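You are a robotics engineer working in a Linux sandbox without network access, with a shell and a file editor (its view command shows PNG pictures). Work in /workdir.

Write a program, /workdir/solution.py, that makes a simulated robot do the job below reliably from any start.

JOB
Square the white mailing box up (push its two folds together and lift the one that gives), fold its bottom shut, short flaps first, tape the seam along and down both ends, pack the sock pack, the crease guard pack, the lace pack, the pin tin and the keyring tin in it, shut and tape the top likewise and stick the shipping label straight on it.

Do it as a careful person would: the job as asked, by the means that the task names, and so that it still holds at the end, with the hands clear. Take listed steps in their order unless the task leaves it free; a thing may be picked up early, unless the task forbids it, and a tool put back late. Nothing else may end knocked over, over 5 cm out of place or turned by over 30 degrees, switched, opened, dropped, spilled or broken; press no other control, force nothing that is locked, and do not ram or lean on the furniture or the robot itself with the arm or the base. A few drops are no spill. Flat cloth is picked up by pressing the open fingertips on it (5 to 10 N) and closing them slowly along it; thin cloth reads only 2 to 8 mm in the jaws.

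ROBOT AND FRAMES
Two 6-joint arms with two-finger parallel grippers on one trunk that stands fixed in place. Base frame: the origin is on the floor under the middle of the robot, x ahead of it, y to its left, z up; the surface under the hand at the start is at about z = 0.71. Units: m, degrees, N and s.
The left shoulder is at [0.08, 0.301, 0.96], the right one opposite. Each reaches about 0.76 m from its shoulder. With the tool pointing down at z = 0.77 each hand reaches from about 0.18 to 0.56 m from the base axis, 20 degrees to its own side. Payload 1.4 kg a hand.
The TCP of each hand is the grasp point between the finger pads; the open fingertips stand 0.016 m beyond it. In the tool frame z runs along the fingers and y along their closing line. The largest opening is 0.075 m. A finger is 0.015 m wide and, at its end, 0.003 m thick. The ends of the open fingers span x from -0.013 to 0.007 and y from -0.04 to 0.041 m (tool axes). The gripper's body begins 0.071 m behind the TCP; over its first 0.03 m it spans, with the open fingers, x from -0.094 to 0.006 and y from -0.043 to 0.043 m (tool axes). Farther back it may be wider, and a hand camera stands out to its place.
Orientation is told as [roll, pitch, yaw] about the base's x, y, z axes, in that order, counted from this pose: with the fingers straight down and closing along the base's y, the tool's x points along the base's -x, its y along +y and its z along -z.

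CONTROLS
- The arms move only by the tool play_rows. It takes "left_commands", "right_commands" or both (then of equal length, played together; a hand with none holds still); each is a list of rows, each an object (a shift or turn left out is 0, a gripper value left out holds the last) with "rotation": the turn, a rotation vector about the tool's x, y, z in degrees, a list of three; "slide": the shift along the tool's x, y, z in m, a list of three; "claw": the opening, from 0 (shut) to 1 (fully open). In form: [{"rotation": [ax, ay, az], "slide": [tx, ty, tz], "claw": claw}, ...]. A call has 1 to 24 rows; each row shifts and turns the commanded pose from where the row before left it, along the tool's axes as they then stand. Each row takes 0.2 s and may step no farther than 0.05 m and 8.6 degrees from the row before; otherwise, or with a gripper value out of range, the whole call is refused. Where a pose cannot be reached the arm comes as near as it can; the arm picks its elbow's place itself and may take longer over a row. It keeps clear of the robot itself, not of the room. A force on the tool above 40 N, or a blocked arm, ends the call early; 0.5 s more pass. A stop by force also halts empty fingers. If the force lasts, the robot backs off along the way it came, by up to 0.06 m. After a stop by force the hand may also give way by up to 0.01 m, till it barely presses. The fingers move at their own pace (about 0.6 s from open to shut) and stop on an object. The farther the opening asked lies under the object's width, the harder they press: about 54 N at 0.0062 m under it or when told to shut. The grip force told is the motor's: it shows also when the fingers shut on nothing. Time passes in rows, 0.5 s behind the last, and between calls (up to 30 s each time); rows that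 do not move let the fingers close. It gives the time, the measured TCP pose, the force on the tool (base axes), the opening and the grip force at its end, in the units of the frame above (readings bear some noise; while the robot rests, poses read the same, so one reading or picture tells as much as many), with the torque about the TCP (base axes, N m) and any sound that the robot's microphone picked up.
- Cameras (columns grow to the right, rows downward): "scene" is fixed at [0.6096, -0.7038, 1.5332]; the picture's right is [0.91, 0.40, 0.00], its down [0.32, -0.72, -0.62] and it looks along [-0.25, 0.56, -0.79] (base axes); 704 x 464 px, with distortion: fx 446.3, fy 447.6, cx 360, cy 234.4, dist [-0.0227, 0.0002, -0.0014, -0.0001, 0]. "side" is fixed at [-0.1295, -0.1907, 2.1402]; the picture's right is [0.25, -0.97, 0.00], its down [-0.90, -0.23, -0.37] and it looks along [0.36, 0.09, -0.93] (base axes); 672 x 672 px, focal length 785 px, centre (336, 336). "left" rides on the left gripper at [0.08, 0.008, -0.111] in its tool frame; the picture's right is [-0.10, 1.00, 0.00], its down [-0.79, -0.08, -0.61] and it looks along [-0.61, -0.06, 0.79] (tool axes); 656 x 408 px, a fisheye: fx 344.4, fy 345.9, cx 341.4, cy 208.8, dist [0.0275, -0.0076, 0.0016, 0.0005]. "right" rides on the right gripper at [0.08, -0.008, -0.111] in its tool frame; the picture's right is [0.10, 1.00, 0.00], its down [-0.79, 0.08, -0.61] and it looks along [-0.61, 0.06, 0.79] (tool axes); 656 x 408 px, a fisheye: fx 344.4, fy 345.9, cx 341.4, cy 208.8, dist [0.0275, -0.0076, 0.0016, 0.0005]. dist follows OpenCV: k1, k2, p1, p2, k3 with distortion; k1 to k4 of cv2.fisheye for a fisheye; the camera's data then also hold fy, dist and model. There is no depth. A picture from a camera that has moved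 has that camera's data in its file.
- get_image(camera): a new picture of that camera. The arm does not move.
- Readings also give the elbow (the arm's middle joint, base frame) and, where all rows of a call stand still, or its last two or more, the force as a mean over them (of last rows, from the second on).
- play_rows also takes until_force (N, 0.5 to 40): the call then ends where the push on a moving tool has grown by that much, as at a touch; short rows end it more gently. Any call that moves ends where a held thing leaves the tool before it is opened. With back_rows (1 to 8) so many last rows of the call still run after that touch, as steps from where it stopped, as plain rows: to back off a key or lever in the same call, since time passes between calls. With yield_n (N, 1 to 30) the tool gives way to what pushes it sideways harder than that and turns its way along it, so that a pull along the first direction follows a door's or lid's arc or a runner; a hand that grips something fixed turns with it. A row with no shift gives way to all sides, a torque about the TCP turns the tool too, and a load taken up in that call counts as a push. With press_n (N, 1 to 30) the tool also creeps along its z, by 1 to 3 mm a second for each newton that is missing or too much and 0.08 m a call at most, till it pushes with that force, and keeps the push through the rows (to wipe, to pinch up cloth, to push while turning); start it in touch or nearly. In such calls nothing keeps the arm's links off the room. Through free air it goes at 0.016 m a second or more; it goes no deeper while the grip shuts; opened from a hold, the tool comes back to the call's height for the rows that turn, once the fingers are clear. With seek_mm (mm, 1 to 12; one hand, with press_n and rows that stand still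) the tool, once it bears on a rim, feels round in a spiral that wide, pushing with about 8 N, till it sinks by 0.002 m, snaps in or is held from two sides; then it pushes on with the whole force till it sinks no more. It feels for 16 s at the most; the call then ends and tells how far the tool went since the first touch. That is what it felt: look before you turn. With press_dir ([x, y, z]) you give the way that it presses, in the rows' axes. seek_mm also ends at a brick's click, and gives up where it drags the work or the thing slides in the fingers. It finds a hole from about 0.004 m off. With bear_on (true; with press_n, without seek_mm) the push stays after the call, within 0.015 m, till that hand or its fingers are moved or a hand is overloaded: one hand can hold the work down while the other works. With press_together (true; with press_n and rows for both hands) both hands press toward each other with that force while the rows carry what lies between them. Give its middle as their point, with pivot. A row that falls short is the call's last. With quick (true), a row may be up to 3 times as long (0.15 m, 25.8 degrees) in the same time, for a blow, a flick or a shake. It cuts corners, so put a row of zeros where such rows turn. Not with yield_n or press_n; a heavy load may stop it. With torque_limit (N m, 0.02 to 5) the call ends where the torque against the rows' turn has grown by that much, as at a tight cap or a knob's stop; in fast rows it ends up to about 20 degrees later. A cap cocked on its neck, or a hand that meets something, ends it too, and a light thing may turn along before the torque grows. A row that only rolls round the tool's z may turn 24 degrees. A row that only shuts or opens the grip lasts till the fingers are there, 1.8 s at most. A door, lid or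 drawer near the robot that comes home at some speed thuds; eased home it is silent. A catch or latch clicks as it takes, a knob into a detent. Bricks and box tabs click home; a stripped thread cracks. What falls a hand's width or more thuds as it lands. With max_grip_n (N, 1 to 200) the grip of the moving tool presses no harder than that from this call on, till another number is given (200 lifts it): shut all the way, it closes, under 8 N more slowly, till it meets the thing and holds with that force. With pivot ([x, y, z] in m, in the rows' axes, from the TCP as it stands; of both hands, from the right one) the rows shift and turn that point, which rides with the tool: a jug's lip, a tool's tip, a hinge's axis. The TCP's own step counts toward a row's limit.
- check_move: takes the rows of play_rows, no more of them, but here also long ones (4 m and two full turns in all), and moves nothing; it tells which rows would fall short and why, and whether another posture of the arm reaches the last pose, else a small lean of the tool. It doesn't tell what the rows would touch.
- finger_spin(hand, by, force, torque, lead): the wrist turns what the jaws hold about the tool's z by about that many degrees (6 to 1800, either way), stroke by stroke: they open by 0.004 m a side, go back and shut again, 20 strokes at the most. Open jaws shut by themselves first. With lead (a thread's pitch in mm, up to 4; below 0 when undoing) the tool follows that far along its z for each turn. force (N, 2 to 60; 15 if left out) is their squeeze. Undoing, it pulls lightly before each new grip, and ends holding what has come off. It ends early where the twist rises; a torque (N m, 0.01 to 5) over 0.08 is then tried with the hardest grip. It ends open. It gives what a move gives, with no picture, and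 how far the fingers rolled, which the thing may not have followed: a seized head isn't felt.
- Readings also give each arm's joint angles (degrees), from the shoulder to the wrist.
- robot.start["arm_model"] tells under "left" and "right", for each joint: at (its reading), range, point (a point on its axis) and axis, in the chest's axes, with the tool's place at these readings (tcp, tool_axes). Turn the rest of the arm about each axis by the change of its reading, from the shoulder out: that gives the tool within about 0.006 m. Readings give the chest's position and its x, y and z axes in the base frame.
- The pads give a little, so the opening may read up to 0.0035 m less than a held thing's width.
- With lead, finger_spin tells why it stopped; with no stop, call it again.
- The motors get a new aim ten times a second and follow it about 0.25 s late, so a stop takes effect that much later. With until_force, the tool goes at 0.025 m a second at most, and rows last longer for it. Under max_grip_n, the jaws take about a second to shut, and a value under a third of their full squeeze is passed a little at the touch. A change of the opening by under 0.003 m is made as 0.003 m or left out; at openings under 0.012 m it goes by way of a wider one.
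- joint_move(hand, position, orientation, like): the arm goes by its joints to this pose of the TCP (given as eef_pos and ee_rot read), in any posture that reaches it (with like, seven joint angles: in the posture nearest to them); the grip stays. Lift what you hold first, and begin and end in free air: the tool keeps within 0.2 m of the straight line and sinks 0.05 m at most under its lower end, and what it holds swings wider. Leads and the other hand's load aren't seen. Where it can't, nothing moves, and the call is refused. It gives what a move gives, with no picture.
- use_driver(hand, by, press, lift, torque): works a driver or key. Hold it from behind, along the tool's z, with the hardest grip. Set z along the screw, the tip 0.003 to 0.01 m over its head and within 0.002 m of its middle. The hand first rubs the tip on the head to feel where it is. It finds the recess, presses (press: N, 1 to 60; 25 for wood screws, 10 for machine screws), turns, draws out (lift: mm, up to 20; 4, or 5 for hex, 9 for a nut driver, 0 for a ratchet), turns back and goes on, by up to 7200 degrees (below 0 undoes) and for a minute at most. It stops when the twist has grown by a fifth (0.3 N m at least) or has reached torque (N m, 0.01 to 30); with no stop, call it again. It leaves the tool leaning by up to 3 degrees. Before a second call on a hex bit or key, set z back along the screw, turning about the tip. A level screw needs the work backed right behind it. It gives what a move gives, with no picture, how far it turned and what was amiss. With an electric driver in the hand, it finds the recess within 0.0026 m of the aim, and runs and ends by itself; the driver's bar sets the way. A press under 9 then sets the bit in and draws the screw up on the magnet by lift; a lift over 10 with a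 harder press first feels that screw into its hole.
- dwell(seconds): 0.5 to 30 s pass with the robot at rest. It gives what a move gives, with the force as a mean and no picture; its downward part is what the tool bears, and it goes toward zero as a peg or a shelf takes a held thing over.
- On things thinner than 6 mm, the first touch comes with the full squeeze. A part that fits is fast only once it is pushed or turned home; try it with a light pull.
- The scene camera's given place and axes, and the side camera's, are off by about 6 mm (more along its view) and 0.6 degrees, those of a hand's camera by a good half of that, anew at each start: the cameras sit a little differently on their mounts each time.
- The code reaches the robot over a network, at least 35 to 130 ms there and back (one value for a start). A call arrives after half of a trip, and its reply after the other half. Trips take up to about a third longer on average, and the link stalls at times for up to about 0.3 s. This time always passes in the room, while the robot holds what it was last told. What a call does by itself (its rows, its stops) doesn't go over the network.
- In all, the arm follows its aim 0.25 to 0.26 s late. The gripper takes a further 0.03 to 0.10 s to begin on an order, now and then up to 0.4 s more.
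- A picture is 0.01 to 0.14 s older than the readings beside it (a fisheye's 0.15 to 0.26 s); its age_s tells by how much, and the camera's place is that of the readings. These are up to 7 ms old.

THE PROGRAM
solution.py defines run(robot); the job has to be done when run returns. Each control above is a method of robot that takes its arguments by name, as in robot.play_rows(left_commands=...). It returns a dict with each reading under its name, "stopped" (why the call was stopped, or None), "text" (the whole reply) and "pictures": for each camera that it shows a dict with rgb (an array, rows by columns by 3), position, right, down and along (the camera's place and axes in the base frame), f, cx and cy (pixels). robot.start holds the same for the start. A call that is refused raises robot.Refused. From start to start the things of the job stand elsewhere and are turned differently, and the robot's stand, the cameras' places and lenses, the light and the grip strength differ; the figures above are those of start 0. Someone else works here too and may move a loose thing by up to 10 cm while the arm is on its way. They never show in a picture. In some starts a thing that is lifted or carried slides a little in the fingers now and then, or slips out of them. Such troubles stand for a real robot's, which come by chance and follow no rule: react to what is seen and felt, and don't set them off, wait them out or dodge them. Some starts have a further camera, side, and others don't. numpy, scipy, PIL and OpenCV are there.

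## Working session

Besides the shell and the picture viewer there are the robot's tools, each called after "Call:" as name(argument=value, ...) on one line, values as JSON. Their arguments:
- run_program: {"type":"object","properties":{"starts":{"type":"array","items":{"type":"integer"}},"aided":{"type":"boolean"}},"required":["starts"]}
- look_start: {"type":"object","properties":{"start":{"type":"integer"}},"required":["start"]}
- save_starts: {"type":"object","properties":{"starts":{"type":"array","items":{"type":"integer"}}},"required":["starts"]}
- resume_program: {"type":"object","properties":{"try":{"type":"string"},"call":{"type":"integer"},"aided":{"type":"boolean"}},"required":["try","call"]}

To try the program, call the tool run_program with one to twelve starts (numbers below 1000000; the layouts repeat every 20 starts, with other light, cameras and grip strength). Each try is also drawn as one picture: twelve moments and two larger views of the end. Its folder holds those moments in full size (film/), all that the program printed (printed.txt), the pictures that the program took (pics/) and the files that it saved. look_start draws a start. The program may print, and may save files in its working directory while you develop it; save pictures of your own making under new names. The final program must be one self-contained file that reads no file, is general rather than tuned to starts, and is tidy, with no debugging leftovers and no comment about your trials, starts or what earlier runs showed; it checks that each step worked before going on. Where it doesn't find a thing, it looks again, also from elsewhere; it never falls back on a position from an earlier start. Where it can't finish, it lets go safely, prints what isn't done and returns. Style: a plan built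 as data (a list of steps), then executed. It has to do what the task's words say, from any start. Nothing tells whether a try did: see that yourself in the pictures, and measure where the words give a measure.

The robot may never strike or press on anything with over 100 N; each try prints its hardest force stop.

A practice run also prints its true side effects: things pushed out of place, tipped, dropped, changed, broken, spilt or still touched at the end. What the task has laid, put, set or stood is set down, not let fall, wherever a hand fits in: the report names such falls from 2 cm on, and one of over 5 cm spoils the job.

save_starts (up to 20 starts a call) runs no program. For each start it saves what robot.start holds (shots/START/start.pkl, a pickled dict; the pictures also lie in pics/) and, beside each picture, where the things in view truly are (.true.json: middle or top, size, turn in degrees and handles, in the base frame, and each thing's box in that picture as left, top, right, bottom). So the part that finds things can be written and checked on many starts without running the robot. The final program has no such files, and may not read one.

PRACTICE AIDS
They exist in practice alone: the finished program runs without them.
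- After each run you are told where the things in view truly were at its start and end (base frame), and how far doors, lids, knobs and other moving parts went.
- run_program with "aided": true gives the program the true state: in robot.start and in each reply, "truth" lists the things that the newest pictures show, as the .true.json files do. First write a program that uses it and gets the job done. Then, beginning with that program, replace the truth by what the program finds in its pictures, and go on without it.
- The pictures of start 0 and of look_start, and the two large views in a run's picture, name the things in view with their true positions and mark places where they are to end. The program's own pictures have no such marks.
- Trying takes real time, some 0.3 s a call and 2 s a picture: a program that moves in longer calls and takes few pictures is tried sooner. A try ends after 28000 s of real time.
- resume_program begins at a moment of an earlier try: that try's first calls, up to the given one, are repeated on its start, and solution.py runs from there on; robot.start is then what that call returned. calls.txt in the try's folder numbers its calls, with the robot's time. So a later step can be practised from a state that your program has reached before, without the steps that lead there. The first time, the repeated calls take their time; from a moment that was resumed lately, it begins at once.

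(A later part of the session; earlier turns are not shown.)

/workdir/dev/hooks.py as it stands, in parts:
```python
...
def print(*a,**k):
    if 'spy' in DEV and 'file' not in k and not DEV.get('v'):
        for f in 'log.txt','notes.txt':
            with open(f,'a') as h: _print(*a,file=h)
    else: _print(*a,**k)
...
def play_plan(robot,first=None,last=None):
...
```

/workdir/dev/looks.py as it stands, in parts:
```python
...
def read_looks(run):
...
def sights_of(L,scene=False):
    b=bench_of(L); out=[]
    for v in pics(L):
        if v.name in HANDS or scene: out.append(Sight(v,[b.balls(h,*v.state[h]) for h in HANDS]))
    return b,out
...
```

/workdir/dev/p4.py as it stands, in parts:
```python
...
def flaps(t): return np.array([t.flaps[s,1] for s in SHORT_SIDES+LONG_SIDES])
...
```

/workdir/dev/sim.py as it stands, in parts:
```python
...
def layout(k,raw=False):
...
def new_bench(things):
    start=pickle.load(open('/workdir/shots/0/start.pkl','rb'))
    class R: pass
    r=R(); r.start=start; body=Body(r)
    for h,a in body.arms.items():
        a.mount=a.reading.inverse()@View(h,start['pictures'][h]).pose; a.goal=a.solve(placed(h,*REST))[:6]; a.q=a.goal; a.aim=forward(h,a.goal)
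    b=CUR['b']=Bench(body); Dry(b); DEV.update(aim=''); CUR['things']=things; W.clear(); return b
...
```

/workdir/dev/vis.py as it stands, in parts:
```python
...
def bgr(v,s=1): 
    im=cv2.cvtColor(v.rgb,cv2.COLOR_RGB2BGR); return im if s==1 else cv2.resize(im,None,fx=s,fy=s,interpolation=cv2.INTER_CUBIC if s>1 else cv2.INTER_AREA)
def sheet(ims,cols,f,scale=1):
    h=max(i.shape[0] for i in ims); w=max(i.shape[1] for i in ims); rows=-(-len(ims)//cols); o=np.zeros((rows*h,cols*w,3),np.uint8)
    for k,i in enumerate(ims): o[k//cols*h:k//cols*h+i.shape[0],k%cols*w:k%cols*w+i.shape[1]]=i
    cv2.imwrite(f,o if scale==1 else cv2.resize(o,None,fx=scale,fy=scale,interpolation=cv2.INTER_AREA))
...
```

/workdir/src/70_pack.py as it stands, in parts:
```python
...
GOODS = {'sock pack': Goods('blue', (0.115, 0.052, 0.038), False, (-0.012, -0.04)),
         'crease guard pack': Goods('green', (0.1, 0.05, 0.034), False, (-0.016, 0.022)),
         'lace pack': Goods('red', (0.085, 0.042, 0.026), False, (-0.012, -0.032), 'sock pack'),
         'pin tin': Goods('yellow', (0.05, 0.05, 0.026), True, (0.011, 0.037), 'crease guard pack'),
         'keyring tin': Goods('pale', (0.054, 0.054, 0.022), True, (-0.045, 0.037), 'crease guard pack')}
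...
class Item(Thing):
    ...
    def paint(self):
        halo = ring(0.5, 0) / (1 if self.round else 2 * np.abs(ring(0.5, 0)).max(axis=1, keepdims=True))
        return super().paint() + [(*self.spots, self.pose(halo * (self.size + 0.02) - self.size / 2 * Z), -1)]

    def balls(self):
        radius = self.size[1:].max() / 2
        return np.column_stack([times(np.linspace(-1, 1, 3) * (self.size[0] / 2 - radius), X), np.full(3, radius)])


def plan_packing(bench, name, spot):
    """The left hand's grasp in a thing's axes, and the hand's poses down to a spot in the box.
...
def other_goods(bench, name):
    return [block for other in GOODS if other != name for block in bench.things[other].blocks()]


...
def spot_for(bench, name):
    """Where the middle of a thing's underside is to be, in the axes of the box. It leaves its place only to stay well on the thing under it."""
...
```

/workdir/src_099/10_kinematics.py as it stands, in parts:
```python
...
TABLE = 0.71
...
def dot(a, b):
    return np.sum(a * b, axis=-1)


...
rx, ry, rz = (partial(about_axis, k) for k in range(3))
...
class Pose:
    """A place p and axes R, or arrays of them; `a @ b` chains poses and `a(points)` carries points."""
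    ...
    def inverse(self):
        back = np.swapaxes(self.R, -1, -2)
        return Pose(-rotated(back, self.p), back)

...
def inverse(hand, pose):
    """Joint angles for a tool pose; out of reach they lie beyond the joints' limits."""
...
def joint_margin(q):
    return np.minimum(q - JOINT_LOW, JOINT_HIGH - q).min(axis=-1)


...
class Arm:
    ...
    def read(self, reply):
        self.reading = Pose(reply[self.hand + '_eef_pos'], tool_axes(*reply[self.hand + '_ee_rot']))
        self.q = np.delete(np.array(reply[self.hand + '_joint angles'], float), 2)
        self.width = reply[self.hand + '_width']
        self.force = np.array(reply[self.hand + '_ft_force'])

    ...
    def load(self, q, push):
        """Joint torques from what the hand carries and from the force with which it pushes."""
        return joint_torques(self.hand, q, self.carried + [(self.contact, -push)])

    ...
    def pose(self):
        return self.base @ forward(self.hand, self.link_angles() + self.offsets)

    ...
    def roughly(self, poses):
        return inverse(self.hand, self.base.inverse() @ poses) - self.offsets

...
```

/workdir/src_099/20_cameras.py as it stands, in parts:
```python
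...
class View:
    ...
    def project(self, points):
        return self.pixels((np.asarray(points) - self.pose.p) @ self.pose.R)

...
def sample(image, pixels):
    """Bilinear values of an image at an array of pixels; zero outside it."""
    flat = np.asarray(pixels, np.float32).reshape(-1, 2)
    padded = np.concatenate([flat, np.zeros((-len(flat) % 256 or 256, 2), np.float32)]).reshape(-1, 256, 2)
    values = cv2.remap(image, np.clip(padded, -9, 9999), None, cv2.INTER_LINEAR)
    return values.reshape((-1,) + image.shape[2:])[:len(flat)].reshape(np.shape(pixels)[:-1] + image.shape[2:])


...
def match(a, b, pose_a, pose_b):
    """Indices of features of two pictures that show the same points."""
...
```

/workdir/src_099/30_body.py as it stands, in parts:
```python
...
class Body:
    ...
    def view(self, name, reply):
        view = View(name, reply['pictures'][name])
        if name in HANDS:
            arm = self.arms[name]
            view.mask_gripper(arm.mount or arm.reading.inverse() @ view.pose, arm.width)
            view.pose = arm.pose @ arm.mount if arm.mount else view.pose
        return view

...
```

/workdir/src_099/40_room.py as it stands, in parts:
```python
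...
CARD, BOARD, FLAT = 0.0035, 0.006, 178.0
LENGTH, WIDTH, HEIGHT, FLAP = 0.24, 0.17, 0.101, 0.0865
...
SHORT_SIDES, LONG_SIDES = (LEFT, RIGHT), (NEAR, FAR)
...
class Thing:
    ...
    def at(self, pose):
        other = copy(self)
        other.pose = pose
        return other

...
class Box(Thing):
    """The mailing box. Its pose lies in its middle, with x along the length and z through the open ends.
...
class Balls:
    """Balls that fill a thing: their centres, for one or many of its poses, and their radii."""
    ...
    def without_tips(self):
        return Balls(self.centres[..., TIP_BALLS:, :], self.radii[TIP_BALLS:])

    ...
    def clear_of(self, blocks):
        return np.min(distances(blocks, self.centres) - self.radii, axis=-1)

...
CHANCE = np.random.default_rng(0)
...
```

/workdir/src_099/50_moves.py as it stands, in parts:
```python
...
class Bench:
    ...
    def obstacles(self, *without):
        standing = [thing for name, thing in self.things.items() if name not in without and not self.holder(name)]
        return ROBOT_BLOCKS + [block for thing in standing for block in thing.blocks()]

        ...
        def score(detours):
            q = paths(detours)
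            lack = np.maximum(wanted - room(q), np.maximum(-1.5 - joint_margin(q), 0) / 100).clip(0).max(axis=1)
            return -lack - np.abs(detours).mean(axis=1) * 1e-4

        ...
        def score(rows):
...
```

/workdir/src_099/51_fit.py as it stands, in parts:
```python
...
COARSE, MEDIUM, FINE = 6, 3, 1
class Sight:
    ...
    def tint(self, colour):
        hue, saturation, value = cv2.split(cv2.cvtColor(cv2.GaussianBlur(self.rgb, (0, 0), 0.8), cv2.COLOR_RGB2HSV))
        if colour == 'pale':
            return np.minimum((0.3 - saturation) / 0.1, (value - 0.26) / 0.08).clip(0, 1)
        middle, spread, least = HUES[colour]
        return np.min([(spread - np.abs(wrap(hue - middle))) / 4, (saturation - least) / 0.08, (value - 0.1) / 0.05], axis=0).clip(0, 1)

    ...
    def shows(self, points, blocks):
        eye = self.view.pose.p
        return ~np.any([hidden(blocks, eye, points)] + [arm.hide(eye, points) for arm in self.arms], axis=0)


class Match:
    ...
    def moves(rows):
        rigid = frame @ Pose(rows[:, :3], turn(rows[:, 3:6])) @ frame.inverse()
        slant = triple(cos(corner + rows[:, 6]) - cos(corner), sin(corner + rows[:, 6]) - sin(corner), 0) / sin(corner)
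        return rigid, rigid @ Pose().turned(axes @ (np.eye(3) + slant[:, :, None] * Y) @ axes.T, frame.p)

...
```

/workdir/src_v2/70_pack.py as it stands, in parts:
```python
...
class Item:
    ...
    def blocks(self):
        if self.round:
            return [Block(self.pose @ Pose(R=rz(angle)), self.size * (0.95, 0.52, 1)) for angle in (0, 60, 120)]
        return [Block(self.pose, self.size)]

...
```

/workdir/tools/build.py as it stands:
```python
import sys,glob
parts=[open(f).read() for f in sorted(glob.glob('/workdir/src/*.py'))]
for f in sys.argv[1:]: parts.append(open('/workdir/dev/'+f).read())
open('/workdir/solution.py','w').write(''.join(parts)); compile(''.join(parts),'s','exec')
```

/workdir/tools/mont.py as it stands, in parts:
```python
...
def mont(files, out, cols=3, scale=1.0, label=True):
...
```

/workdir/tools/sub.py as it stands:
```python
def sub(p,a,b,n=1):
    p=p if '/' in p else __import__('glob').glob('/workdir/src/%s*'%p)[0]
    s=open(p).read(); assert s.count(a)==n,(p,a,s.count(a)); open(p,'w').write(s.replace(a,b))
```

```bash
cd /workdir; export MALLOC_TRIM_THRESHOLD_=500000000 MALLOC_MMAP_THRESHOLD_=500000000; python3 - <<'E'
import sys; sys.path.insert(0,'/workdir/tools')
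from sub import sub
sub('70',"clear_of(walls) / 0.009 - bench.attempt / 5","clear_of(walls) / (0.009 + 0.003 * bench.attempt)")
sub('70',"np.minimum(room, 3 * room - 0.6)","np.minimum(room, 4 * room - 0.9)")
sub('70',"if margin < -1.5:","if margin < -2.5:")
E
cat > dev/f4.py <<'E'
exec(open('/workdir/dev/sim.py').read())
if os.environ.get('OLD'): exec(open('/workdir/src_099/70_pack.py').read())
rng=np.random.default_rng(1)
for k,bx,by,yaw in [(1,.357,.004,88),(12,.34,.0,90),(5,.358,-.03,87),(7,.385,-.04,91),(3,.40,0,88),(6,.349,.005,87)]:
  for offs in ({'sock pack':(-.010,-.039),'crease guard pack':(-.014,.035),'lace pack':(-.011,-.029),'pin tin':(.012,.042)},
               {'sock pack':(-.013,-.039),'crease guard pack':(-.023,.024),'lace pack':(-.017,-.024),'pin tin':(.003,.026)}):
    things=layout(k); b=new_bench(things); b.things=dict(things); b.homes={n:t.pose for n,t in things.items()}; b.attempt=0
    box=Box(Pose((bx,by,TABLE+HEIGHT/2+CARD),rz(yaw))); box.flaps.update({(s,-1):90. for s in SHORT_SIDES+LONG_SIDES}); b.box=box; out=[]
    for n in GOODS:
        sp=spot_for(b,n); it=b.things[n]
        if 'tin' in n or 'lace' in n:
            g,laid=plan_packing(b,n,sp); q=b.body.arms['left'].roughly(laid); B=b.balls('left',q,it.size[1]+.004)
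            P=box.pose.inverse()((laid[3]@g.inverse())((0,0,-it.size[2]/2)))*1000
            side=[bl for bl in other_goods(b,n) if box.pose.inverse()(bl.pose.p)[2]>sp[2]]
            T=Balls((laid[3]@g.inverse())(it.balls()[:,:3]),np.full(3,it.size[1]/2))
            out.append('%s (%3.0f,%3.0f) wall %2.0f goods %2.0f/%2.0f j %2.0f'%(n[:3],*P[:2],B.without_tips().clear_of(box.blocks(.08)).min()*1000,B.clear_of(other_goods(b,n)).min()*1000,T.clear_of(side)*1000,joint_margin(q).min()))
        if n in offs: b.things[n]=it.at(box.pose@Pose((*offs[n],sp[2]+it.size[2]/2)))
    print(k,' | '.join(out),flush=True)
E
(OLD=1 python3 dev/f4.py > /tmp/old.txt 2>&1 &); python3 dev/f4.py; sleep 3; echo OLD; cat /tmp/old.txt
```

```text
1 lac (-12,-32) wall 11 goods  6/89 j 28 | pin ( 10, 36) wall  7 goods  2/17 j  9 | key (-45, 41) wall  8 goods  2/ 7 j 10
1 lac (-12,-34) wall 11 goods  5/89 j 16 | pin ( 12, 41) wall  5 goods  1/16 j  7 | key (-50, 46) wall  7 goods  1/ 4 j  8
12 lac (-12,-29) wall 11 goods  8/89 j 14 | pin (  9, 39) wall  7 goods  3/19 j 16 | key (-49, 42) wall 10 goods  4/ 7 j 30
12 lac (-12,-33) wall 11 goods  5/89 j 27 | pin ( 11, 41) wall  6 goods  1/16 j 18 | key (-52, 41) wall  3 goods -1/ 2 j 32
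5 lac (-12,-34) wall 11 goods  4/89 j 12 | pin (  8, 37) wall  8 goods  2/18 j 12 | key (-45, 42) wall  9 goods  3/ 7 j 14
5 lac (-12,-32) wall 11 goods  5/89 j 22 | pin (  9, 35) wall  2 goods -3/12 j  4 | key (-51, 47) wall  7 goods  2/ 5 j 24
7 lac (-12,-34) wall 11 goods  4/89 j 12 | pin ( 10, 36) wall  7 goods  1/16 j  7 | key (-45, 42) wall  8 goods  3/ 7 j 11
7 lac (-12,-33) wall 11 goods  5/89 j 19 | pin ( 11, 40) wall  5 goods  0/15 j  6 | key (-51, 47) wall  7 goods  2/ 5 j  8
3 lac (-12,-33) wall 11 goods  5/89 j 15 | pin ( 11, 36) wall  7 goods  2/16 j  7 | key (-45, 41) wall  8 goods  2/ 7 j  9
3 lac (-12,-32) wall 11 goods  5/89 j 23 | pin ( 11, 40) wall  5 goods  0/15 j  5 | key (-50, 45) wall  6 goods  1/ 4 j 13
6 lac (-12,-33) wall 11 goods  5/89 j 33 | pin ( 11, 36) wall  7 goods  2/17 j  9 | key (-45, 41) wall  9 goods  3/ 7 j 16
6 lac (-12,-34) wall 11 goods  4/89 j 21 | pin ( 10, 41) wall  5 goods  1/16 j 14 | key (-51, 46) wall  7 goods  1/ 4 j 13
OLD
1 lac (-12,-34) wall 11 goods  4/89 j 28 | pin ( 11, 36) wall  7 goods  2/17 j 18 | key (-44, 41) wall  8 goods  2/ 6 j 10
1 lac (-15,-34) wall 11 goods  4/89 j 29 | pin (  3, 38) wall  3 goods -1/14 j 13 | key (-53, 38) wall -0 goods -3/ 6 j  7
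12 lac (-12,-34) wall 11 goods  5/89 j 33 | pin ( 12, 38) wall  6 goods  3/18 j 14 | key (-47, 42) wall  9 goods  3/ 6 j 26
12 lac (-15,-33) wall 11 goods  5/89 j 29 | pin (  3, 38) wall  3 goods -1/14 j  4 | key (-57, 29) wall  0 goods -3/ 4 j 26
5 lac (-12,-34) wall 11 goods  4/89 j 19 | pin ( 12, 39) wall  0 goods  3/20 j  9 | key (-44, 43) wall  9 goods  3/ 6 j 10
5 lac (-15,-34) wall 11 goods  4/89 j 13 | pin (  3, 33) wall -1 goods -3/10 j  6 | key (-53, 38) wall -0 goods -3/ 6 j 23
7 lac (-12,-34) wall 11 goods  4/89 j 18 | pin ( 11, 36) wall  7 goods  1/17 j  7 | key (-44, 42) wall  9 goods  3/ 6 j 10
7 lac (-15,-31) wall 11 goods  6/89 j 14 | pin (  3, 38) wall  3 goods -1/14 j  9 | key (-53, 38) wall -0 goods -3/ 6 j  9
3 lac (-12,-34) wall 11 goods  4/89 j 19 | pin ( 12, 36) wall  7 goods  1/16 j  8 | key (-44, 41) wall  8 goods  2/ 6 j 10
3 lac (-15,-34) wall 11 goods  4/89 j 14 | pin (  3, 38) wall  3 goods -1/14 j  8 | key (-53, 38) wall -0 goods -3/ 6 j  1
6 lac (-12,-34) wall 11 goods  4/89 j 23 | pin ( 12, 37) wall  7 goods  2/17 j  8 | key (-44, 41) wall  9 goods  3/ 6 j 10
6 lac (-15,-34) wall 11 goods  4/89 j 15 | pin (  3, 38) wall  3 goods -1/14 j 17 | key (-52, 38) wall -0 goods -3/ 6 j  8
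```

```bash
cd /workdir; python3 - <<'E'
import sys; sys.path.insert(0,'/workdir/tools')
from sub import sub
sub('40','''    low, high = np.array(low, float), np.array(high, float)
    tried = CHANCE.uniform(low, high, (3 * count, len(low)))
    scores = score(tried)
''','''    def in_slices(rows):
        return np.concatenate([score(part) for part in np.array_split(rows, 1 + len(rows) // 160)])

    low, high = np.array(low, float), np.array(high, float)
    tried = CHANCE.uniform(low, high, (3 * count, len(low)))
    scores = in_slices(tried)
''')
sub('40',"np.concatenate([scores[best], score(fresh)])","np.concatenate([scores[best], in_slices(fresh)])")
sub('51',"return np.concatenate([match.scores(moves(part)[1]) for part in np.array_split(rows, 1 + len(rows) // 200)])","return match.scores(moves(rows)[1])")
E
time python3 dev/f5.py; echo; sed -n 1,98p src/50_moves.py | cut -c1-160
```

```text
base [86, 86, 41]
 [96, 94, 45] | find the things on the table [102, 95, 45] | draw the flat box to the work spot [103, 95, 45] | square the box up [100, 99, 48] | turn the box bottom up [240, 96, 45] | fold the short bottom flaps [240, 96, 45] | fold the long bottom flaps [240, 110, 60] | take the tape gun in the left hand [283, 114, 64] | tape the left half of the bottom seam [283, 114, 64] | take the tape gun in the right hand [283, 114, 64] | tape the right half of the bottom seam [283, 114, 64] | put the tape gun back [283, 114, 64] | tape the whole bottom seam [114, 114, 64] | tip the box on its side [244, 114, 64] | turn the box top up [244, 114, 64] | pack the sock pack [254, 114, 64] | pack the crease guard pack [254, 114, 64] | pack the lace pack [254, 114, 64] | pack the pin tin [254, 114, 64] | pack the keyring tin [254, 114, 64] | fold the short top flaps [244, 114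, 64] | tuck the far flap over the short ones [247, 117, 67] | fold the long top flaps [259, 130, 79] | take the tape gun in the left hand [299, 130, 79] | tape the left half of the top seam [299, 130, 79] | take the tape gun in the right hand [299, 130, 79] | tape the right half of the top seam [299, 114, 64] | put the tape gun back [283, 114, 64] | tape the whole top seam [114, 114, 64] | take the label [114, 114, 64] | stick the label on [269, 139, 89] | 


# ---------------------------------------------------------------- the workplace and free moves in it

GUN, FEEDER, BOARDS = 'tape gun', 'label feeder', ('prize board', 'work board')


class Load(NamedTuple):
    """A thing in a hand. The hand's grip, balls that fill the thing, and its two points are told in its own axes."""
    name: str
    grip: Pose
    width: float
    balls: np.ndarray
    weight: float = 0.0
    centre: np.ndarray = 0 * Z
    contact: np.ndarray = 0 * Z

    def fills(self, arm):
        return abs(arm.width - self.width + 0.001) < 0.006


class Bench:
    """The robot with what it knows of its workplace."""

    def __init__(self, body):
        self.body = body
        self.things = {}
        self.homes = {}
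        self.loads = dict.fromkeys(HANDS)
        self.gun_hold = None
        self.labelled = False
        self.attempt = 0

    @property
    def box(self):
        return self.things['box']

    @box.setter
    def box(self, box):
        self.things['box'] = box

    def holder(self, name):
        return next((hand for hand, load in self.loads.items() if load and load.name == name), None)

    def load(self, hand, load):
        """From now on the hand carries this load, or none."""
        arm = self.body.arms[hand]
        target, self.loads[hand] = arm.target, load
        arm.carried = [(load.grip.inverse()(load.centre), -load.weight * Z)] if load else []
        arm.contact = load.grip.inverse()(load.contact) if load else TIP
        arm.goal = arm.solve(target, arm.push)[:6]

    def obstacles(self, *without):
        standing = [thing for name, thing in self.things.items() if name not in without and not self.holder(name)]
        return ROBOT_BLOCKS + [block for thing in standing for block in thing.blocks()]

    def balls(self, hand, q=None, width=None):
        """The arm with what it holds, where it stands unless joint angles are given."""
        arm, load = self.body.arms[hand], self.loads[hand]
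        held = load and np.column_stack([load.grip.inverse()(load.balls[:, :3]), load.balls[:, 3]])
        return arm_balls(arm, arm.goal if q is None else q, arm.width if width is None else width, held)

    def idle(self, hand):
        """The arm as it would stand at rest."""
        return self.balls(hand, self.body.arms[hand].roughly(placed(hand, *REST)))

    def route(self, hand, goal, other):
        """A free path of joint angles to `goal`, straight or by way of two detours."""
        start, blocks = self.body.arms[hand].goal, self.obstacles()
        share = np.linspace(0, 1, 31)
        tents = np.array([np.interp(share, (0, 1 / 3, 2 / 3, 1), peak) for peak in ((0, 1, 0, 0), (0, 0, 1, 0))]).T

        def paths(detours):
            return start + share[:, None] * (goal - start) + tents @ detours.reshape(-1, 2, 6)

        def room(q):
            balls = self.balls(hand, q)
            return np.minimum(balls.clear_of(blocks), balls.apart_from(other) - 0.01)

        first, last = room(np.array([start, goal])) - 0.002
        wanted = np.minimum(0.032, np.minimum(first + 0.09 * share, last + 0.09 * (1 - share)))

        def score(detours):
            q = paths(detours)
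            lack = np.maximum(wanted - room(q), np.maximum(-1.5 - joint_margin(q), 0) / 100).clip(0).max(axis=1)
            return -lack - np.abs(detours).mean(axis=1) * 1e-4

        detours = np.zeros(12)
        if score(detours[None])[0] < 0:
            span = np.tile(vec(35, 40, 50, 50, 40, 40), 2)
            detours, best = search(score, -span, span, count=120)
            if best < -0.02:
                raise Failed(f'the {hand} hand finds no free way')
        path, pace = paths(detours)[0], JOINT_PACE * (0.7 if self.holder(GUN) == hand else 1)
        effort = np.cumsum(np.r_[0, np.max(np.abs(np.diff(path, axis=0)) / pace, axis=1) + 1e-6])
        at = np.linspace(0, effort[-1], int(np.ceil(effort[-1])) + 1)[1:]
        return np.column_stack([np.interp(at, effort, column) for column in path.T] + [0 * at] * 3)

real	1m33.003s
user	1m16.580s
sys	0m16.280s
```

```bash
cd /workdir; python3 - <<'E'
import sys; sys.path.insert(0,'/workdir/tools')
from sub import sub
sub('40','''        a, b = self.centres, other.centres
        squares = dot(a, a)[..., None] + dot(b, b)[..., None, :] - 2 * a @ np.swapaxes(b, -1, -2)
        return np.min(np.sqrt(np.maximum(squares, 0)) - self.radii[:, None] - other.radii, axis=(-1, -2))''','''        a, b = np.float32(self.centres), np.float32(other.centres)
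        squares = dot(a, a)[..., None] + dot(b, b)[..., None, :] - 2 * a @ np.swapaxes(b, -1, -2)
        return np.min(np.min(np.sqrt(np.abs(squares)) - np.float32(other.radii), axis=-1) - self.radii, axis=-1)''')
E
time python3 dev/f5.py; echo; grep -n "def dot" -A3 src/10_kinematics.py
```

```text
base [86, 86, 41]
 [96, 94, 45] | find the things on the table [103, 95, 45] | draw the flat box to the work spot [104, 96, 45] | square the box up [98, 98, 48] | turn the box bottom up [175, 132, 81] | fold the short bottom flaps [175, 132, 81] | fold the long bottom flaps [175, 132, 81] | take the tape gun in the left hand [199, 139, 88] | tape the left half of the bottom seam [199, 143, 92] | take the tape gun in the right hand [199, 139, 88] | tape the right half of the bottom seam [199, 143, 92] | put the tape gun back [199, 143, 92] | tape the whole bottom seam [143, 143, 92] | tip the box on its side [175, 111, 60] | turn the box top up [175, 111, 60] | pack the sock pack [181, 112, 61] | pack the crease guard pack [181, 112, 61] | pack the lace pack [181, 112, 61] | pack the pin tin [181, 112, 61] | pack the keyring tin [181, 112, 61] | fold the short top flaps [175, 111, 60] | tuck the far flap over the short ones [175, 111, 60] | fold the long top flaps [175, 111, 60] | take the tape gun in the left hand [199, 139, 88] | tape the left half of the top seam [199, 143, 92] | take the tape gun in the right hand [199, 139, 88] | tape the right half of the top seam [199, 143, 92] | put the tape gun back [199, 143, 92] | tape the whole top seam [143, 143, 92] | take the label [143, 143, 92] | stick the label on [175, 111, 60] | 
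68:def dot(a, b):
69-    return np.sum(a * b, axis=-1)
70-
71-
real	1m13.400s
user	1m9.518s
sys	0m3.814s
```

```bash
cd /workdir; cat > tools/seams.py <<'E'
# per try: the last look at the taped bottom (left,right camera) and at the finished top
import sys,glob,os,cv2,json,numpy as np
sys.path.insert(0,'/workdir/tools'); from mont import mont
ims=[]
for d in [d for a in sys.argv[1:] for d in sorted(glob.glob('/workdir/runs/%s*'%a))]:
    files=[f for f in sorted(glob.glob(d+'/pics/*.png'),key=lambda f:int(os.path.basename(f).split('_')[0])) if not os.path.basename(f).startswith('000_')]
    gi=[l.split() for l in open(d+'/calls.txt') if l.split()[0].isdigit() and l.split()[3]=='get_image']; T=[float(c[1]) for c in gi[len(gi)-len(files):]]
    P=[json.load(open(f[:-4]+'.json')) for f in files]; pairs=[]
    def col(f,lo,hi,s=120):
        h=cv2.cvtColor(cv2.imread(f),cv2.COLOR_BGR2HSV); return (h[...,0]>=lo)&(h[...,0]<=hi)&(h[...,1]>s)&(h[...,2]>40)
    for i in range(len(files)-1):
        if 'left' in files[i] and 'right' in files[i+1] and T[i+1]-T[i]<1 and T[i]>300:
            a,b=np.array(P[i]['position']),np.array(P[i+1]['position'])
            if .42<a[1]-b[1]<.8 and max(a[2],b[2])<1.07 and abs(a[1]+b[1])<.25 and min(col(files[j],7,16,150).mean() for j in(i,i+1))>.012: pairs.append(i)
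    blue=next((T[i] for i,f in enumerate(files) if T[i]>600 and 'left' in f and col(f,100,125)[100:300,280:420].mean()>.3),1e9)
    low=[i for i in pairs if T[i]<blue-100]; pick=[low[-1] if low else None,pairs[-1] if pairs else None]
    for i in pick:
        for j in(0,1):
            im=cv2.imread(files[i+j]) if i else np.zeros((408,656,3),np.uint8); t='%s %.0fs'%(d.split('start')[1],T[i] if i else 0)
            im=im[:330].copy(); cv2.putText(im,t,(4,320),0,1,(0,0,0),6); cv2.putText(im,t,(4,320),0,1,(0,255,255),2); ims.append(im)
mont(ims,'/tmp/m.png',4,0.45,False)
E
python3 tools/seams.py 099
```

```text
(no output)
```

View /tmp/m.png

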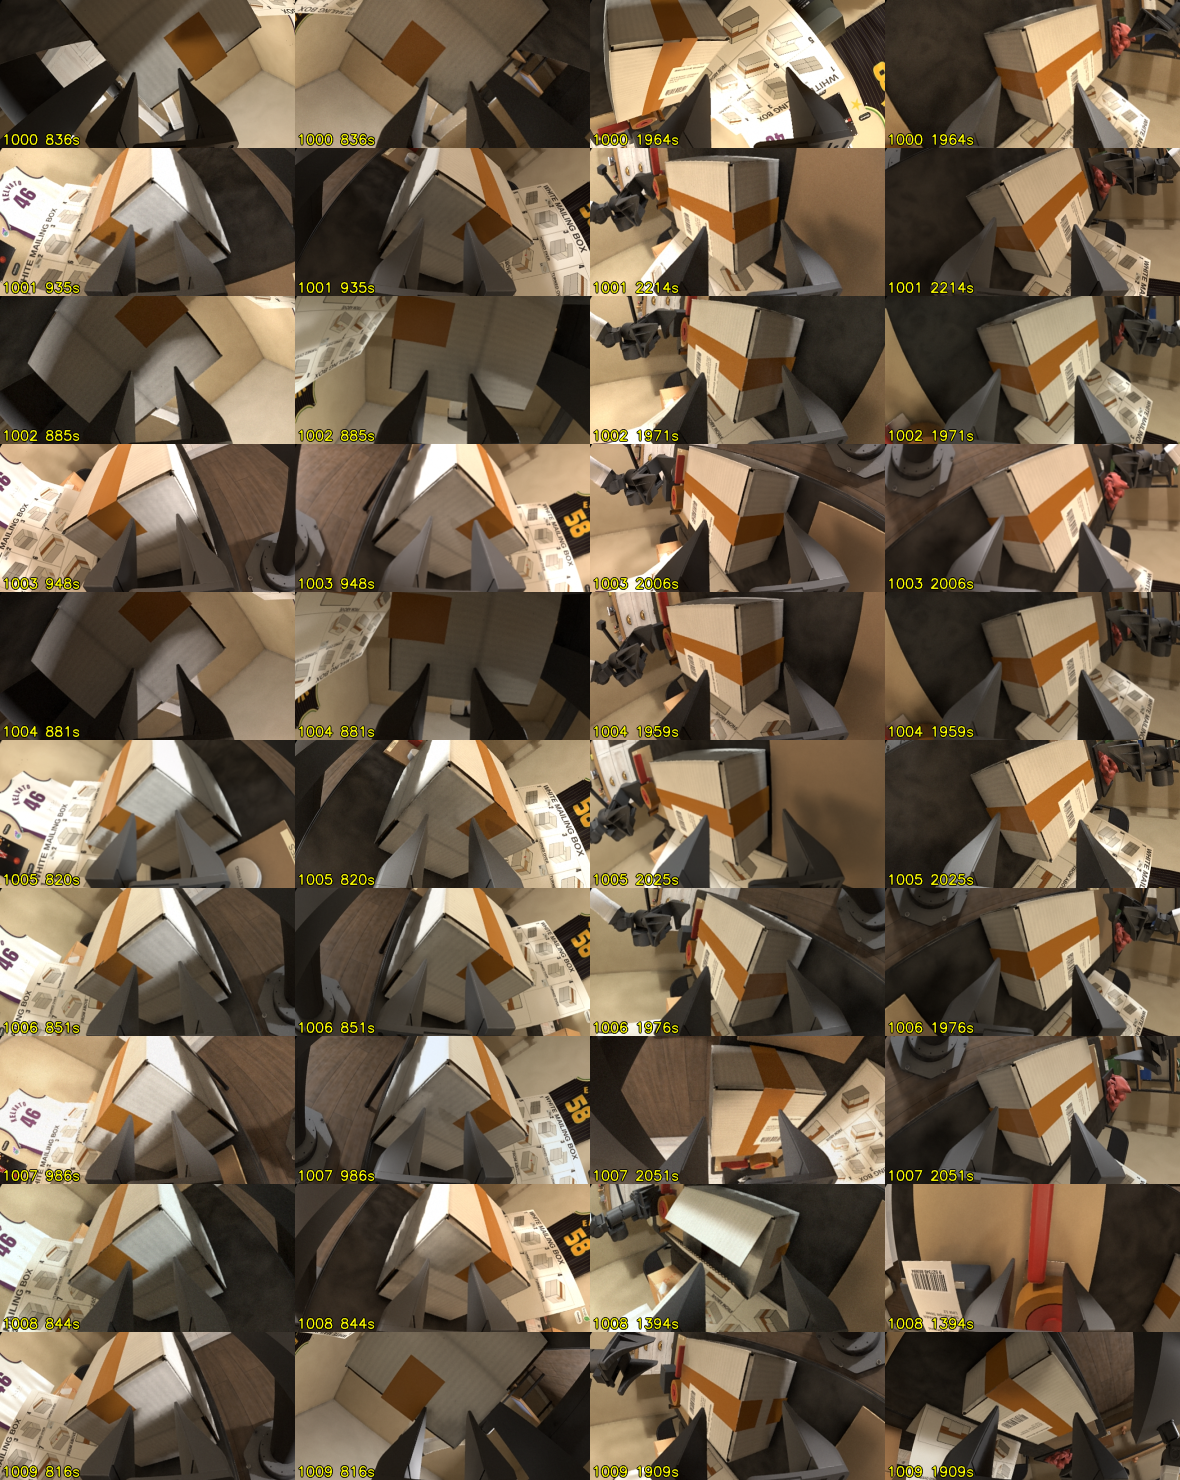

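```bash
cd /workdir; cat dev/full.py; grep -n "def play_plan" -A22 dev/hooks.py | cut -c1-220; python3 tools/m 094_start232 | tr ' ' '\n' | grep -n "pack\|short_top"; cat > dev/probe_pack.py <<'E'
def run(robot): play_plan(robot,first='pack the sock',last='short top')
E
python3 tools/build.py hooks.py probe_pack.py
```

```text
def run(robot): play_plan(robot)
167:def play_plan(robot,first=None,last=None):
168-    spy=Spy(robot); aims=[st.aim for st in PLAN]; index=lambda t:next(i for i,a in enumerate(aims) if t in a)
169-    if robot.start['time']>0.5: body,extra=load_state(spy); bench=extra['bench']; i0=index(first) if first else extra['step']
170-    else: body=spy.body=Body(spy); bench=spy.extra['bench']=Bench(body); i0=0
171-    DEV.update(spy=spy,bench=bench,aim='')
172-    for i in range(i0,index(last)+1 if last else len(PLAN)):
173-        spy.extra['step']=i
174-        try: achieve(bench,PLAN[i])
175-        except Failed as e: _print('STOPPED',e); mark(body,'stopped'); return
176-    if not last:
177-        for st in CLEARING: achieve(bench,st)
178-    t=spy.truth.get('shipping label')
179-    if t and bench.labelled: b=true_thing('box',spy.truth,bench.box); note('label',((b.pose.inverse()(t['centre'])-DECK*Z)*1000).round(),wrap(t['yaw']-heading(b.pose.axis(0))+90,180),t['tilt'])
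180-    mark(body,'end'); print('.\n'*0,end='')
181-def offline(run_dir,call):
182-    import io
183-    t=float([l for l in open(run_dir+'/calls.txt') if l.split()[0]==str(call)][0].split()[1])
184-    for f in sorted(glob.glob('/workdir/state/*.log'))[::-1]:
185-        with open(f,'rb') as h:
186-            while True:
187-                try: p,tt,n,b=pickle.load(h)
188-                except Exception: break
189-                if abs(n-call)<90 and abs(tt-t)<0.051: return _U(io.BytesIO(b)).load()[1]['bench']
```

```bash
cd /workdir; grep "MARK pack\|MARK fold_the_short_top" runs/094_start232/log.txt; T=$(grep -m1 "MARK pack" runs/094_start232/log.txt | awk '{print $7}'); grep -n " $T s" runs/094_start232/calls.txt; grep -A3 " $T s" runs/094_start232/calls.txt
```

```text
== MARK pack_the_sock_pack#0 call 533 time 1069.7 cpu 168
== MARK pack_the_crease_guard_pack#0 call 568 time 1134.7 cpu 173
== MARK pack_the_lace_pack#0 call 598 time 1188.8 cpu 179
== MARK pack_the_lace_pack#1 call 632 time 1250.7 cpu 193
== MARK pack_the_pin_tin#0 call 666 time 1312.0 cpu 198
== MARK pack_the_keyring_tin#0 call 699 time 1367.5 cpu 203
== MARK fold_the_short_top_flaps#0 call 733 time 1422.2 cpu 209
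531:531 1069.7 s play_rows
531 1069.7 s play_rows
532 1069.8 s get_image
533 1070.0 s get_image
534 1078.7 s play_rows
```

Call:
resume_program(try="094_start232", call=533, aided=true)

```text
start 232: the program ran to its end; ended at 1519 s after 270 calls; force stops 0; side effects: none; picture: runs/101_start232/film.png
truly, at the start (base frame, m): white mailing box middle [0.231, 0.14, 0.712], turned -80.0 degrees; sock pack middle [0.395, 0.47, 0.735], turned -90.0 degrees; white mailing box inside top [0.187, 0.133, 0.798], turned -80.0 degrees; crease guard pack middle [0.3, 0.475, 0.733], turned -90.0 degrees; lace pack middle [0.21, 0.48, 0.729], turned -90.0 degrees; pin tin middle [0.355, 0.35, 0.729], turned -90.0 degrees; keyring tin middle [0.24, 0.355, 0.727], turned -90.0 degrees; shipping label middle [0.311, -0.44, 0.791], turned -90.0 degrees; white mailing box back wall middle [0.26, -0.027, 0.722], turned to 178.0 degrees (shut 90.0, open 0.0); white mailing box back top flap middle [0.353, -0.011, 0.722], turned to 0.0 degrees (shut 90.0, open 0.0); white mailing box right top flap middle [0.355, -0.046, 0.715], turned to -0.0 degrees (shut 90.0, open 0.0); white mailing box back bottom flap middle [0.168, -0.043, 0.722], turned to 0.0 degrees (shut 90.0, open 0.0); white mailing box front top flap middle [0.324, 0.157, 0.712], turned to 0.0 degrees (shut 90.0, open 0.0); white mailing box left wall middle [0.225, 0.175, 0.719], turned to 2.0 degrees (shut 90.0, open 0.0); prize board middle [0.3, 0.425, 0.713], turned -90.0 degrees; white mailing box left top flap middle [0.314, 0.19, 0.719], turned to 0.0 degrees (shut 90.0, open 0.0)
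truly, at the end (base frame, m): white mailing box middle [0.434, 0.002, 0.762], turned -89.0 degrees; sock pack middle [0.391, -0.012, 0.736], turned 95.0 degrees; white mailing box inside top [0.348, 0.001, 0.718], turned -89.0 degrees; crease guard pack middle [0.321, -0.014, 0.733], turned 92.0 degrees; lace pack middle [0.383, -0.015, 0.768], turned 92.0 degrees; pin tin middle [0.317, 0.009, 0.762], turned -71.0 degrees; keyring tin middle [0.317, -0.049, 0.763], turned -113.0 degrees; shipping label middle [0.311, -0.44, 0.791], turned -90.0 degrees; white mailing box back top flap middle [0.261, 0.001, 0.856], turned to 1.1 degrees (shut 90.0, open 0.0); white mailing box left top flap middle [0.346, 0.08, 0.809], turned to 90.6 degrees (shut 90.0, open 0.0); white mailing box right top flap middle [0.349, -0.082, 0.828], turned to 63.8 degrees (shut 90.0, open 0.0); white mailing box left wall middle [0.346, 0.123, 0.762], turned to 90.2 degrees (shut 90.0, open 0.0); white mailing box front top flap middle [0.435, 0.002, 0.856], turned to -0.7 degrees (shut 90.0, open 0.0); white mailing box right wall middle [0.349, -0.12, 0.762], turned to 90.2 degrees (shut 90.0, open 0.0); white mailing box left bottom flap middle [0.346, 0.08, 0.715], turned to 89.7 degrees (shut 90.0, open 0.0); white mailing box back wall middle [0.261, 0.001, 0.762], turned to 89.8 degrees (shut 90.0, open 0.0)
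truly, parts that move: white mailing box back wall turns from 90 (shut) to 0 (open) degrees: 178 at the start, 45 to 178 on the way, 89.8 at the end; white mailing box back top flap turns from 90 (shut) to 0 (open) degrees: 0 at the start, 0 to 2.6 on the way, 1.1 at the end; white mailing box right top flap turns from 90 (shut) to 0 (open) degrees: -0 at the start, -1.5 to 107.9 on the way, 63.8 at the end; white mailing box back bottom flap turns from 90 (shut) to 0 (open) degrees: 0 at the start, 0 to 90.3 on the way, 90 at the end; white mailing box front top flap turns from 90 (shut) to 0 (open) degrees: 0 at the start, -1.6 to 0.3 on the way, -0.7 at the end; white mailing box left wall turns from 90 (shut) to 0 (open) degrees: 2 at the start, 2 to 135 on the way, 90.2 at the end; white mailing box left top flap turns from 90 (shut) to 0 (open) degrees: 0 at the start, -0.5 to 149.9 on the way, 90.6 at the end; white mailing box left bottom flap turns from 90 (shut) to 0 (open) degrees: 0 at the start, 0 to 149 on the way, 89.7 at the end
== RESUMED 533
```

```bash
cd /workdir; cut -c1-150 runs/101_start232/log.txt | grep -v " laid "; grep "^[0-9]* lowered" runs/101_start232/notes.txt | awk '{$1="";$2="";printf "%s;",$0}' | tr -s ' '
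```

```text
== MARK pack_the_sock_pack#0 call 533 time 1070.0 cpu 3
    find #2 sock pack 0.386 0.001 0.735 yaw 94.3 q 0.42 w 107 err -3 2 -1 -0.7
== MARK pack_the_crease_guard_pack#0 call 570 time 1133.5 cpu 8
    find #5 crease guard pack 0.317 0.000 0.733 yaw 91.0 q 0.00 w 103 err -3 3 -0 -1.0
    wide #6 crease guard pack 0.389 -0.001 0.733 yaw 96.7 q 0.00 w 27 err 69 2 -0 4.7 BAD
    find #7 crease guard pack 0.316 0.000 0.733 yaw 92.2 q 0.22 w 108 err -4 3 -0 0.2
== MARK pack_the_lace_pack#0 call 629 time 1235.3 cpu 21
    confirm #8 lace pack shift 28 53/128 belief err -1 -23 0 3.7 BAD
pack the lace pack: the lace pack has been moved
    find #9 lace pack 0.211 0.481 0.729 yaw 89.0 q 0.36 w 122 err 1 1 0 -1.0
== MARK set_the_box_on_the_work_spot#0 call 644 time 1259.2 cpu 25
    find #11 box 0.347 0.004 0.763 yaw 90.4 cor 90 top [-0.  0.  1.] 0,0,0,0 90,90,90,90 q 0.29 w 486 err -0 2 1 -0.2 cor 0 fl -1,0,-1,1
== MARK pack_the_lace_pack#1 call 660 time 1288.5 cpu 31
    find #14 lace pack 0.380 -0.012 0.767 yaw -89.7 q 0.39 w 137 err -3 3 -1 -1.7
== MARK pack_the_pin_tin#0 call 695 time 1348.4 cpu 35
    find #17 pin tin 0.313 0.012 0.763 yaw 18.5 q 0.45 w 135 err -5 3 1 0.0
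== MARK pack_the_keyring_tin#0 call 733 time 1406.2 cpu 40
    packing keyring tin [-62.1   1.9 -27.5   0.2   0.3   0.  -12.2  -8.   -4.3  12.2] -0.4469
    find #20 keyring tin 0.314 -0.046 0.761 yaw -26.1 q 0.19 w 132 err -3 3 -2 0.0
== MARK fold_the_short_top_flaps#0 call 775 time 1469.6 cpu 45
    find #22 box 0.345 0.005 0.763 yaw 90.3 cor 90 top [-0.  0.  1.] 90,62,2,0 90,90,90,90 q 0.33 w 509 err -2 3 1 -0.3 cor -0 fl -1,-2,1,1
== MARK end call 803 time 1518.8 cpu 51

 [-4.537 4.1 -0.823]; [-3.595 3.855 -0.881]; [-3.271 3.33 -1.568]; [-4.168 4.447 -1.859]; [-0.545 0.591 -0.978]; [-1.249 4.305 -1.861]; [-2.639 5.336 -2.413]; [-2.105 4.226 0.057]; [-2.605 0.833 2.312]; [-3.224 0.916 1.076]; [-4.48 1.149 -1.189]; [-4.653 0.651 -0.892]; [-1.604 -0.287 -0.983]; [ 0.451 -1.63 -1.043]; [ 2.203 -0.752 -1.192]; [0.697 1.316 0.052]; [ 0.579 -0.3 -2.988]; [ 0.035 -0.733 -1.264]; [-0.798 0.399 -1.156]; [-0.602 0.227 -2.024];
```

```bash
cd /workdir; export MALLOC_TRIM_THRESHOLD_=500000000 MALLOC_MMAP_THRESHOLD_=500000000; grep -n "^HUES" -A3 src/51_fit.py; grep -n "def box_is_placed" -B22 -A8 src/60_box.py | cut -c1-160; cat > dev/f7.py <<'E'
exec(open('/workdir/dev/vis.py').read())
ims=[]
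Ls=read_looks('101_start232')
for i in(5,7):
    L=Ls[i]; b,S=sights_of(L); t=L['true']
    for s in S:
        c,spots,_=t.paint()[0]; ok=s.shows(spots,b.obstacles(L['name'])+t.blocks()); px=s.view.project(spots)
        hsv=cv2.cvtColor(cv2.GaussianBlur(s.rgb,(0,0),.8),cv2.COLOR_RGB2HSV)
        print(i,ok.sum(),np.median(np.array([sample(hsv[...,k],px) for k in range(3)]),axis=1),(sample(s.tint(c),px)>.5).sum(),(s.read(c,FINE,px)>0).sum(),(sample(s.view.free,px)>.5).sum())
        im=bgr(s.view)
        for p,o in zip(px,ok): cv2.circle(im,tuple(p.round().astype(int).tolist()),1,(255,0,255) if o else (0,0,255),-1)
        ims.append(im)
sheet(ims,2,'/tmp/a.png',1)
E
python3 dev/f7.py
```

```text
7:HUES = {'red': (4, 16, 0.3), 'orange': (30, 12, 0.42), 'yellow': (46, 12, 0.48),
8-        'green': (135, 55, 0.15), 'blue': (224, 25, 0.25), 'brown': (28, 40, 0.12)}
9-EDGE_BINS = 12
10-COARSE, MEDIUM, FINE = 6, 3, 1
69-        body.move(tools(1), step=0.007)
70-        body.move(tools(1), pushes(1, CLAMP_FORCE, 0.55), rest=2)
71-        body.must(body.follow(tools(slice(2, -2)), pushes(slice(2, -2), CLAMP_FORCE, 0.55), rest=1))
72-        body.move(tools(-2), pushes(-2, CLAMP_FORCE / 2, -1), step=0.007)
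73-        body.withdraw(pushes(-1, -0.018, 0))
74-        bench.box = bench.box.at(self.poses[-1]).upright()
75-
76-
77-def work_spot(bench, box):
78-    """Where the box stands best when it is this way up, as the pose of its footprint."""
79-    edge, leaflet = bench.things['table'].pose.p[0], bench.things['leaflet'].pose.p[0]
80-    left, right = (bench.things[name].points()[:, 1] for name in BOARDS)
81-    x = min(max(0.365, edge + 0.105), leaflet - (0.15 if box.top[0] > 0.7 else 0.11))
82-    on_its_head = box.top[2] < -0.7
83-    y = np.clip(np.clip(0, right.max() + 0.135, left.min() - 0.135), -0.075 if on_its_head else -0.045, 0.01)
84-    return Pose((x, y, TABLE), rz(90 + 2.5 * on_its_head + heading(vec(x - 0.06, y)) / 3))
85-
86-
87-def can_be_led(box):
88-    return box.pose.R[2, 2] > 0.7 and all(abs(box.flaps[side, 1]) < 15 for side in SHORT_SIDES + LONG_SIDES)
89-
90-
91:def box_is_placed(bench):
92-    """Before a step is tried again, the box has to stand more exactly."""
93-    box, slack = bench.box, 0.6 if bench.attempt else 1
94-    if can_be_led(box):
95-        return is_near(box.pose, work_spot(bench, box), 0.02 * slack, 6 * slack) and abs(box.corner - 90) < 6
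96-    return is_near(box.pose, work_spot(bench, box), 0.026 * slack, 8 * slack)
97-
98-
99-def lead_box(bench, goal):Traceback (most recent call last):
  File "/workdir/dev/f7.py", line 3, in <module>
    Ls=read_looks('101_start232')
  File "<string>", line 19, in read_looks
AssertionError: ('left', '/workdir/runs/101_start232/pics/582_right.png')
```

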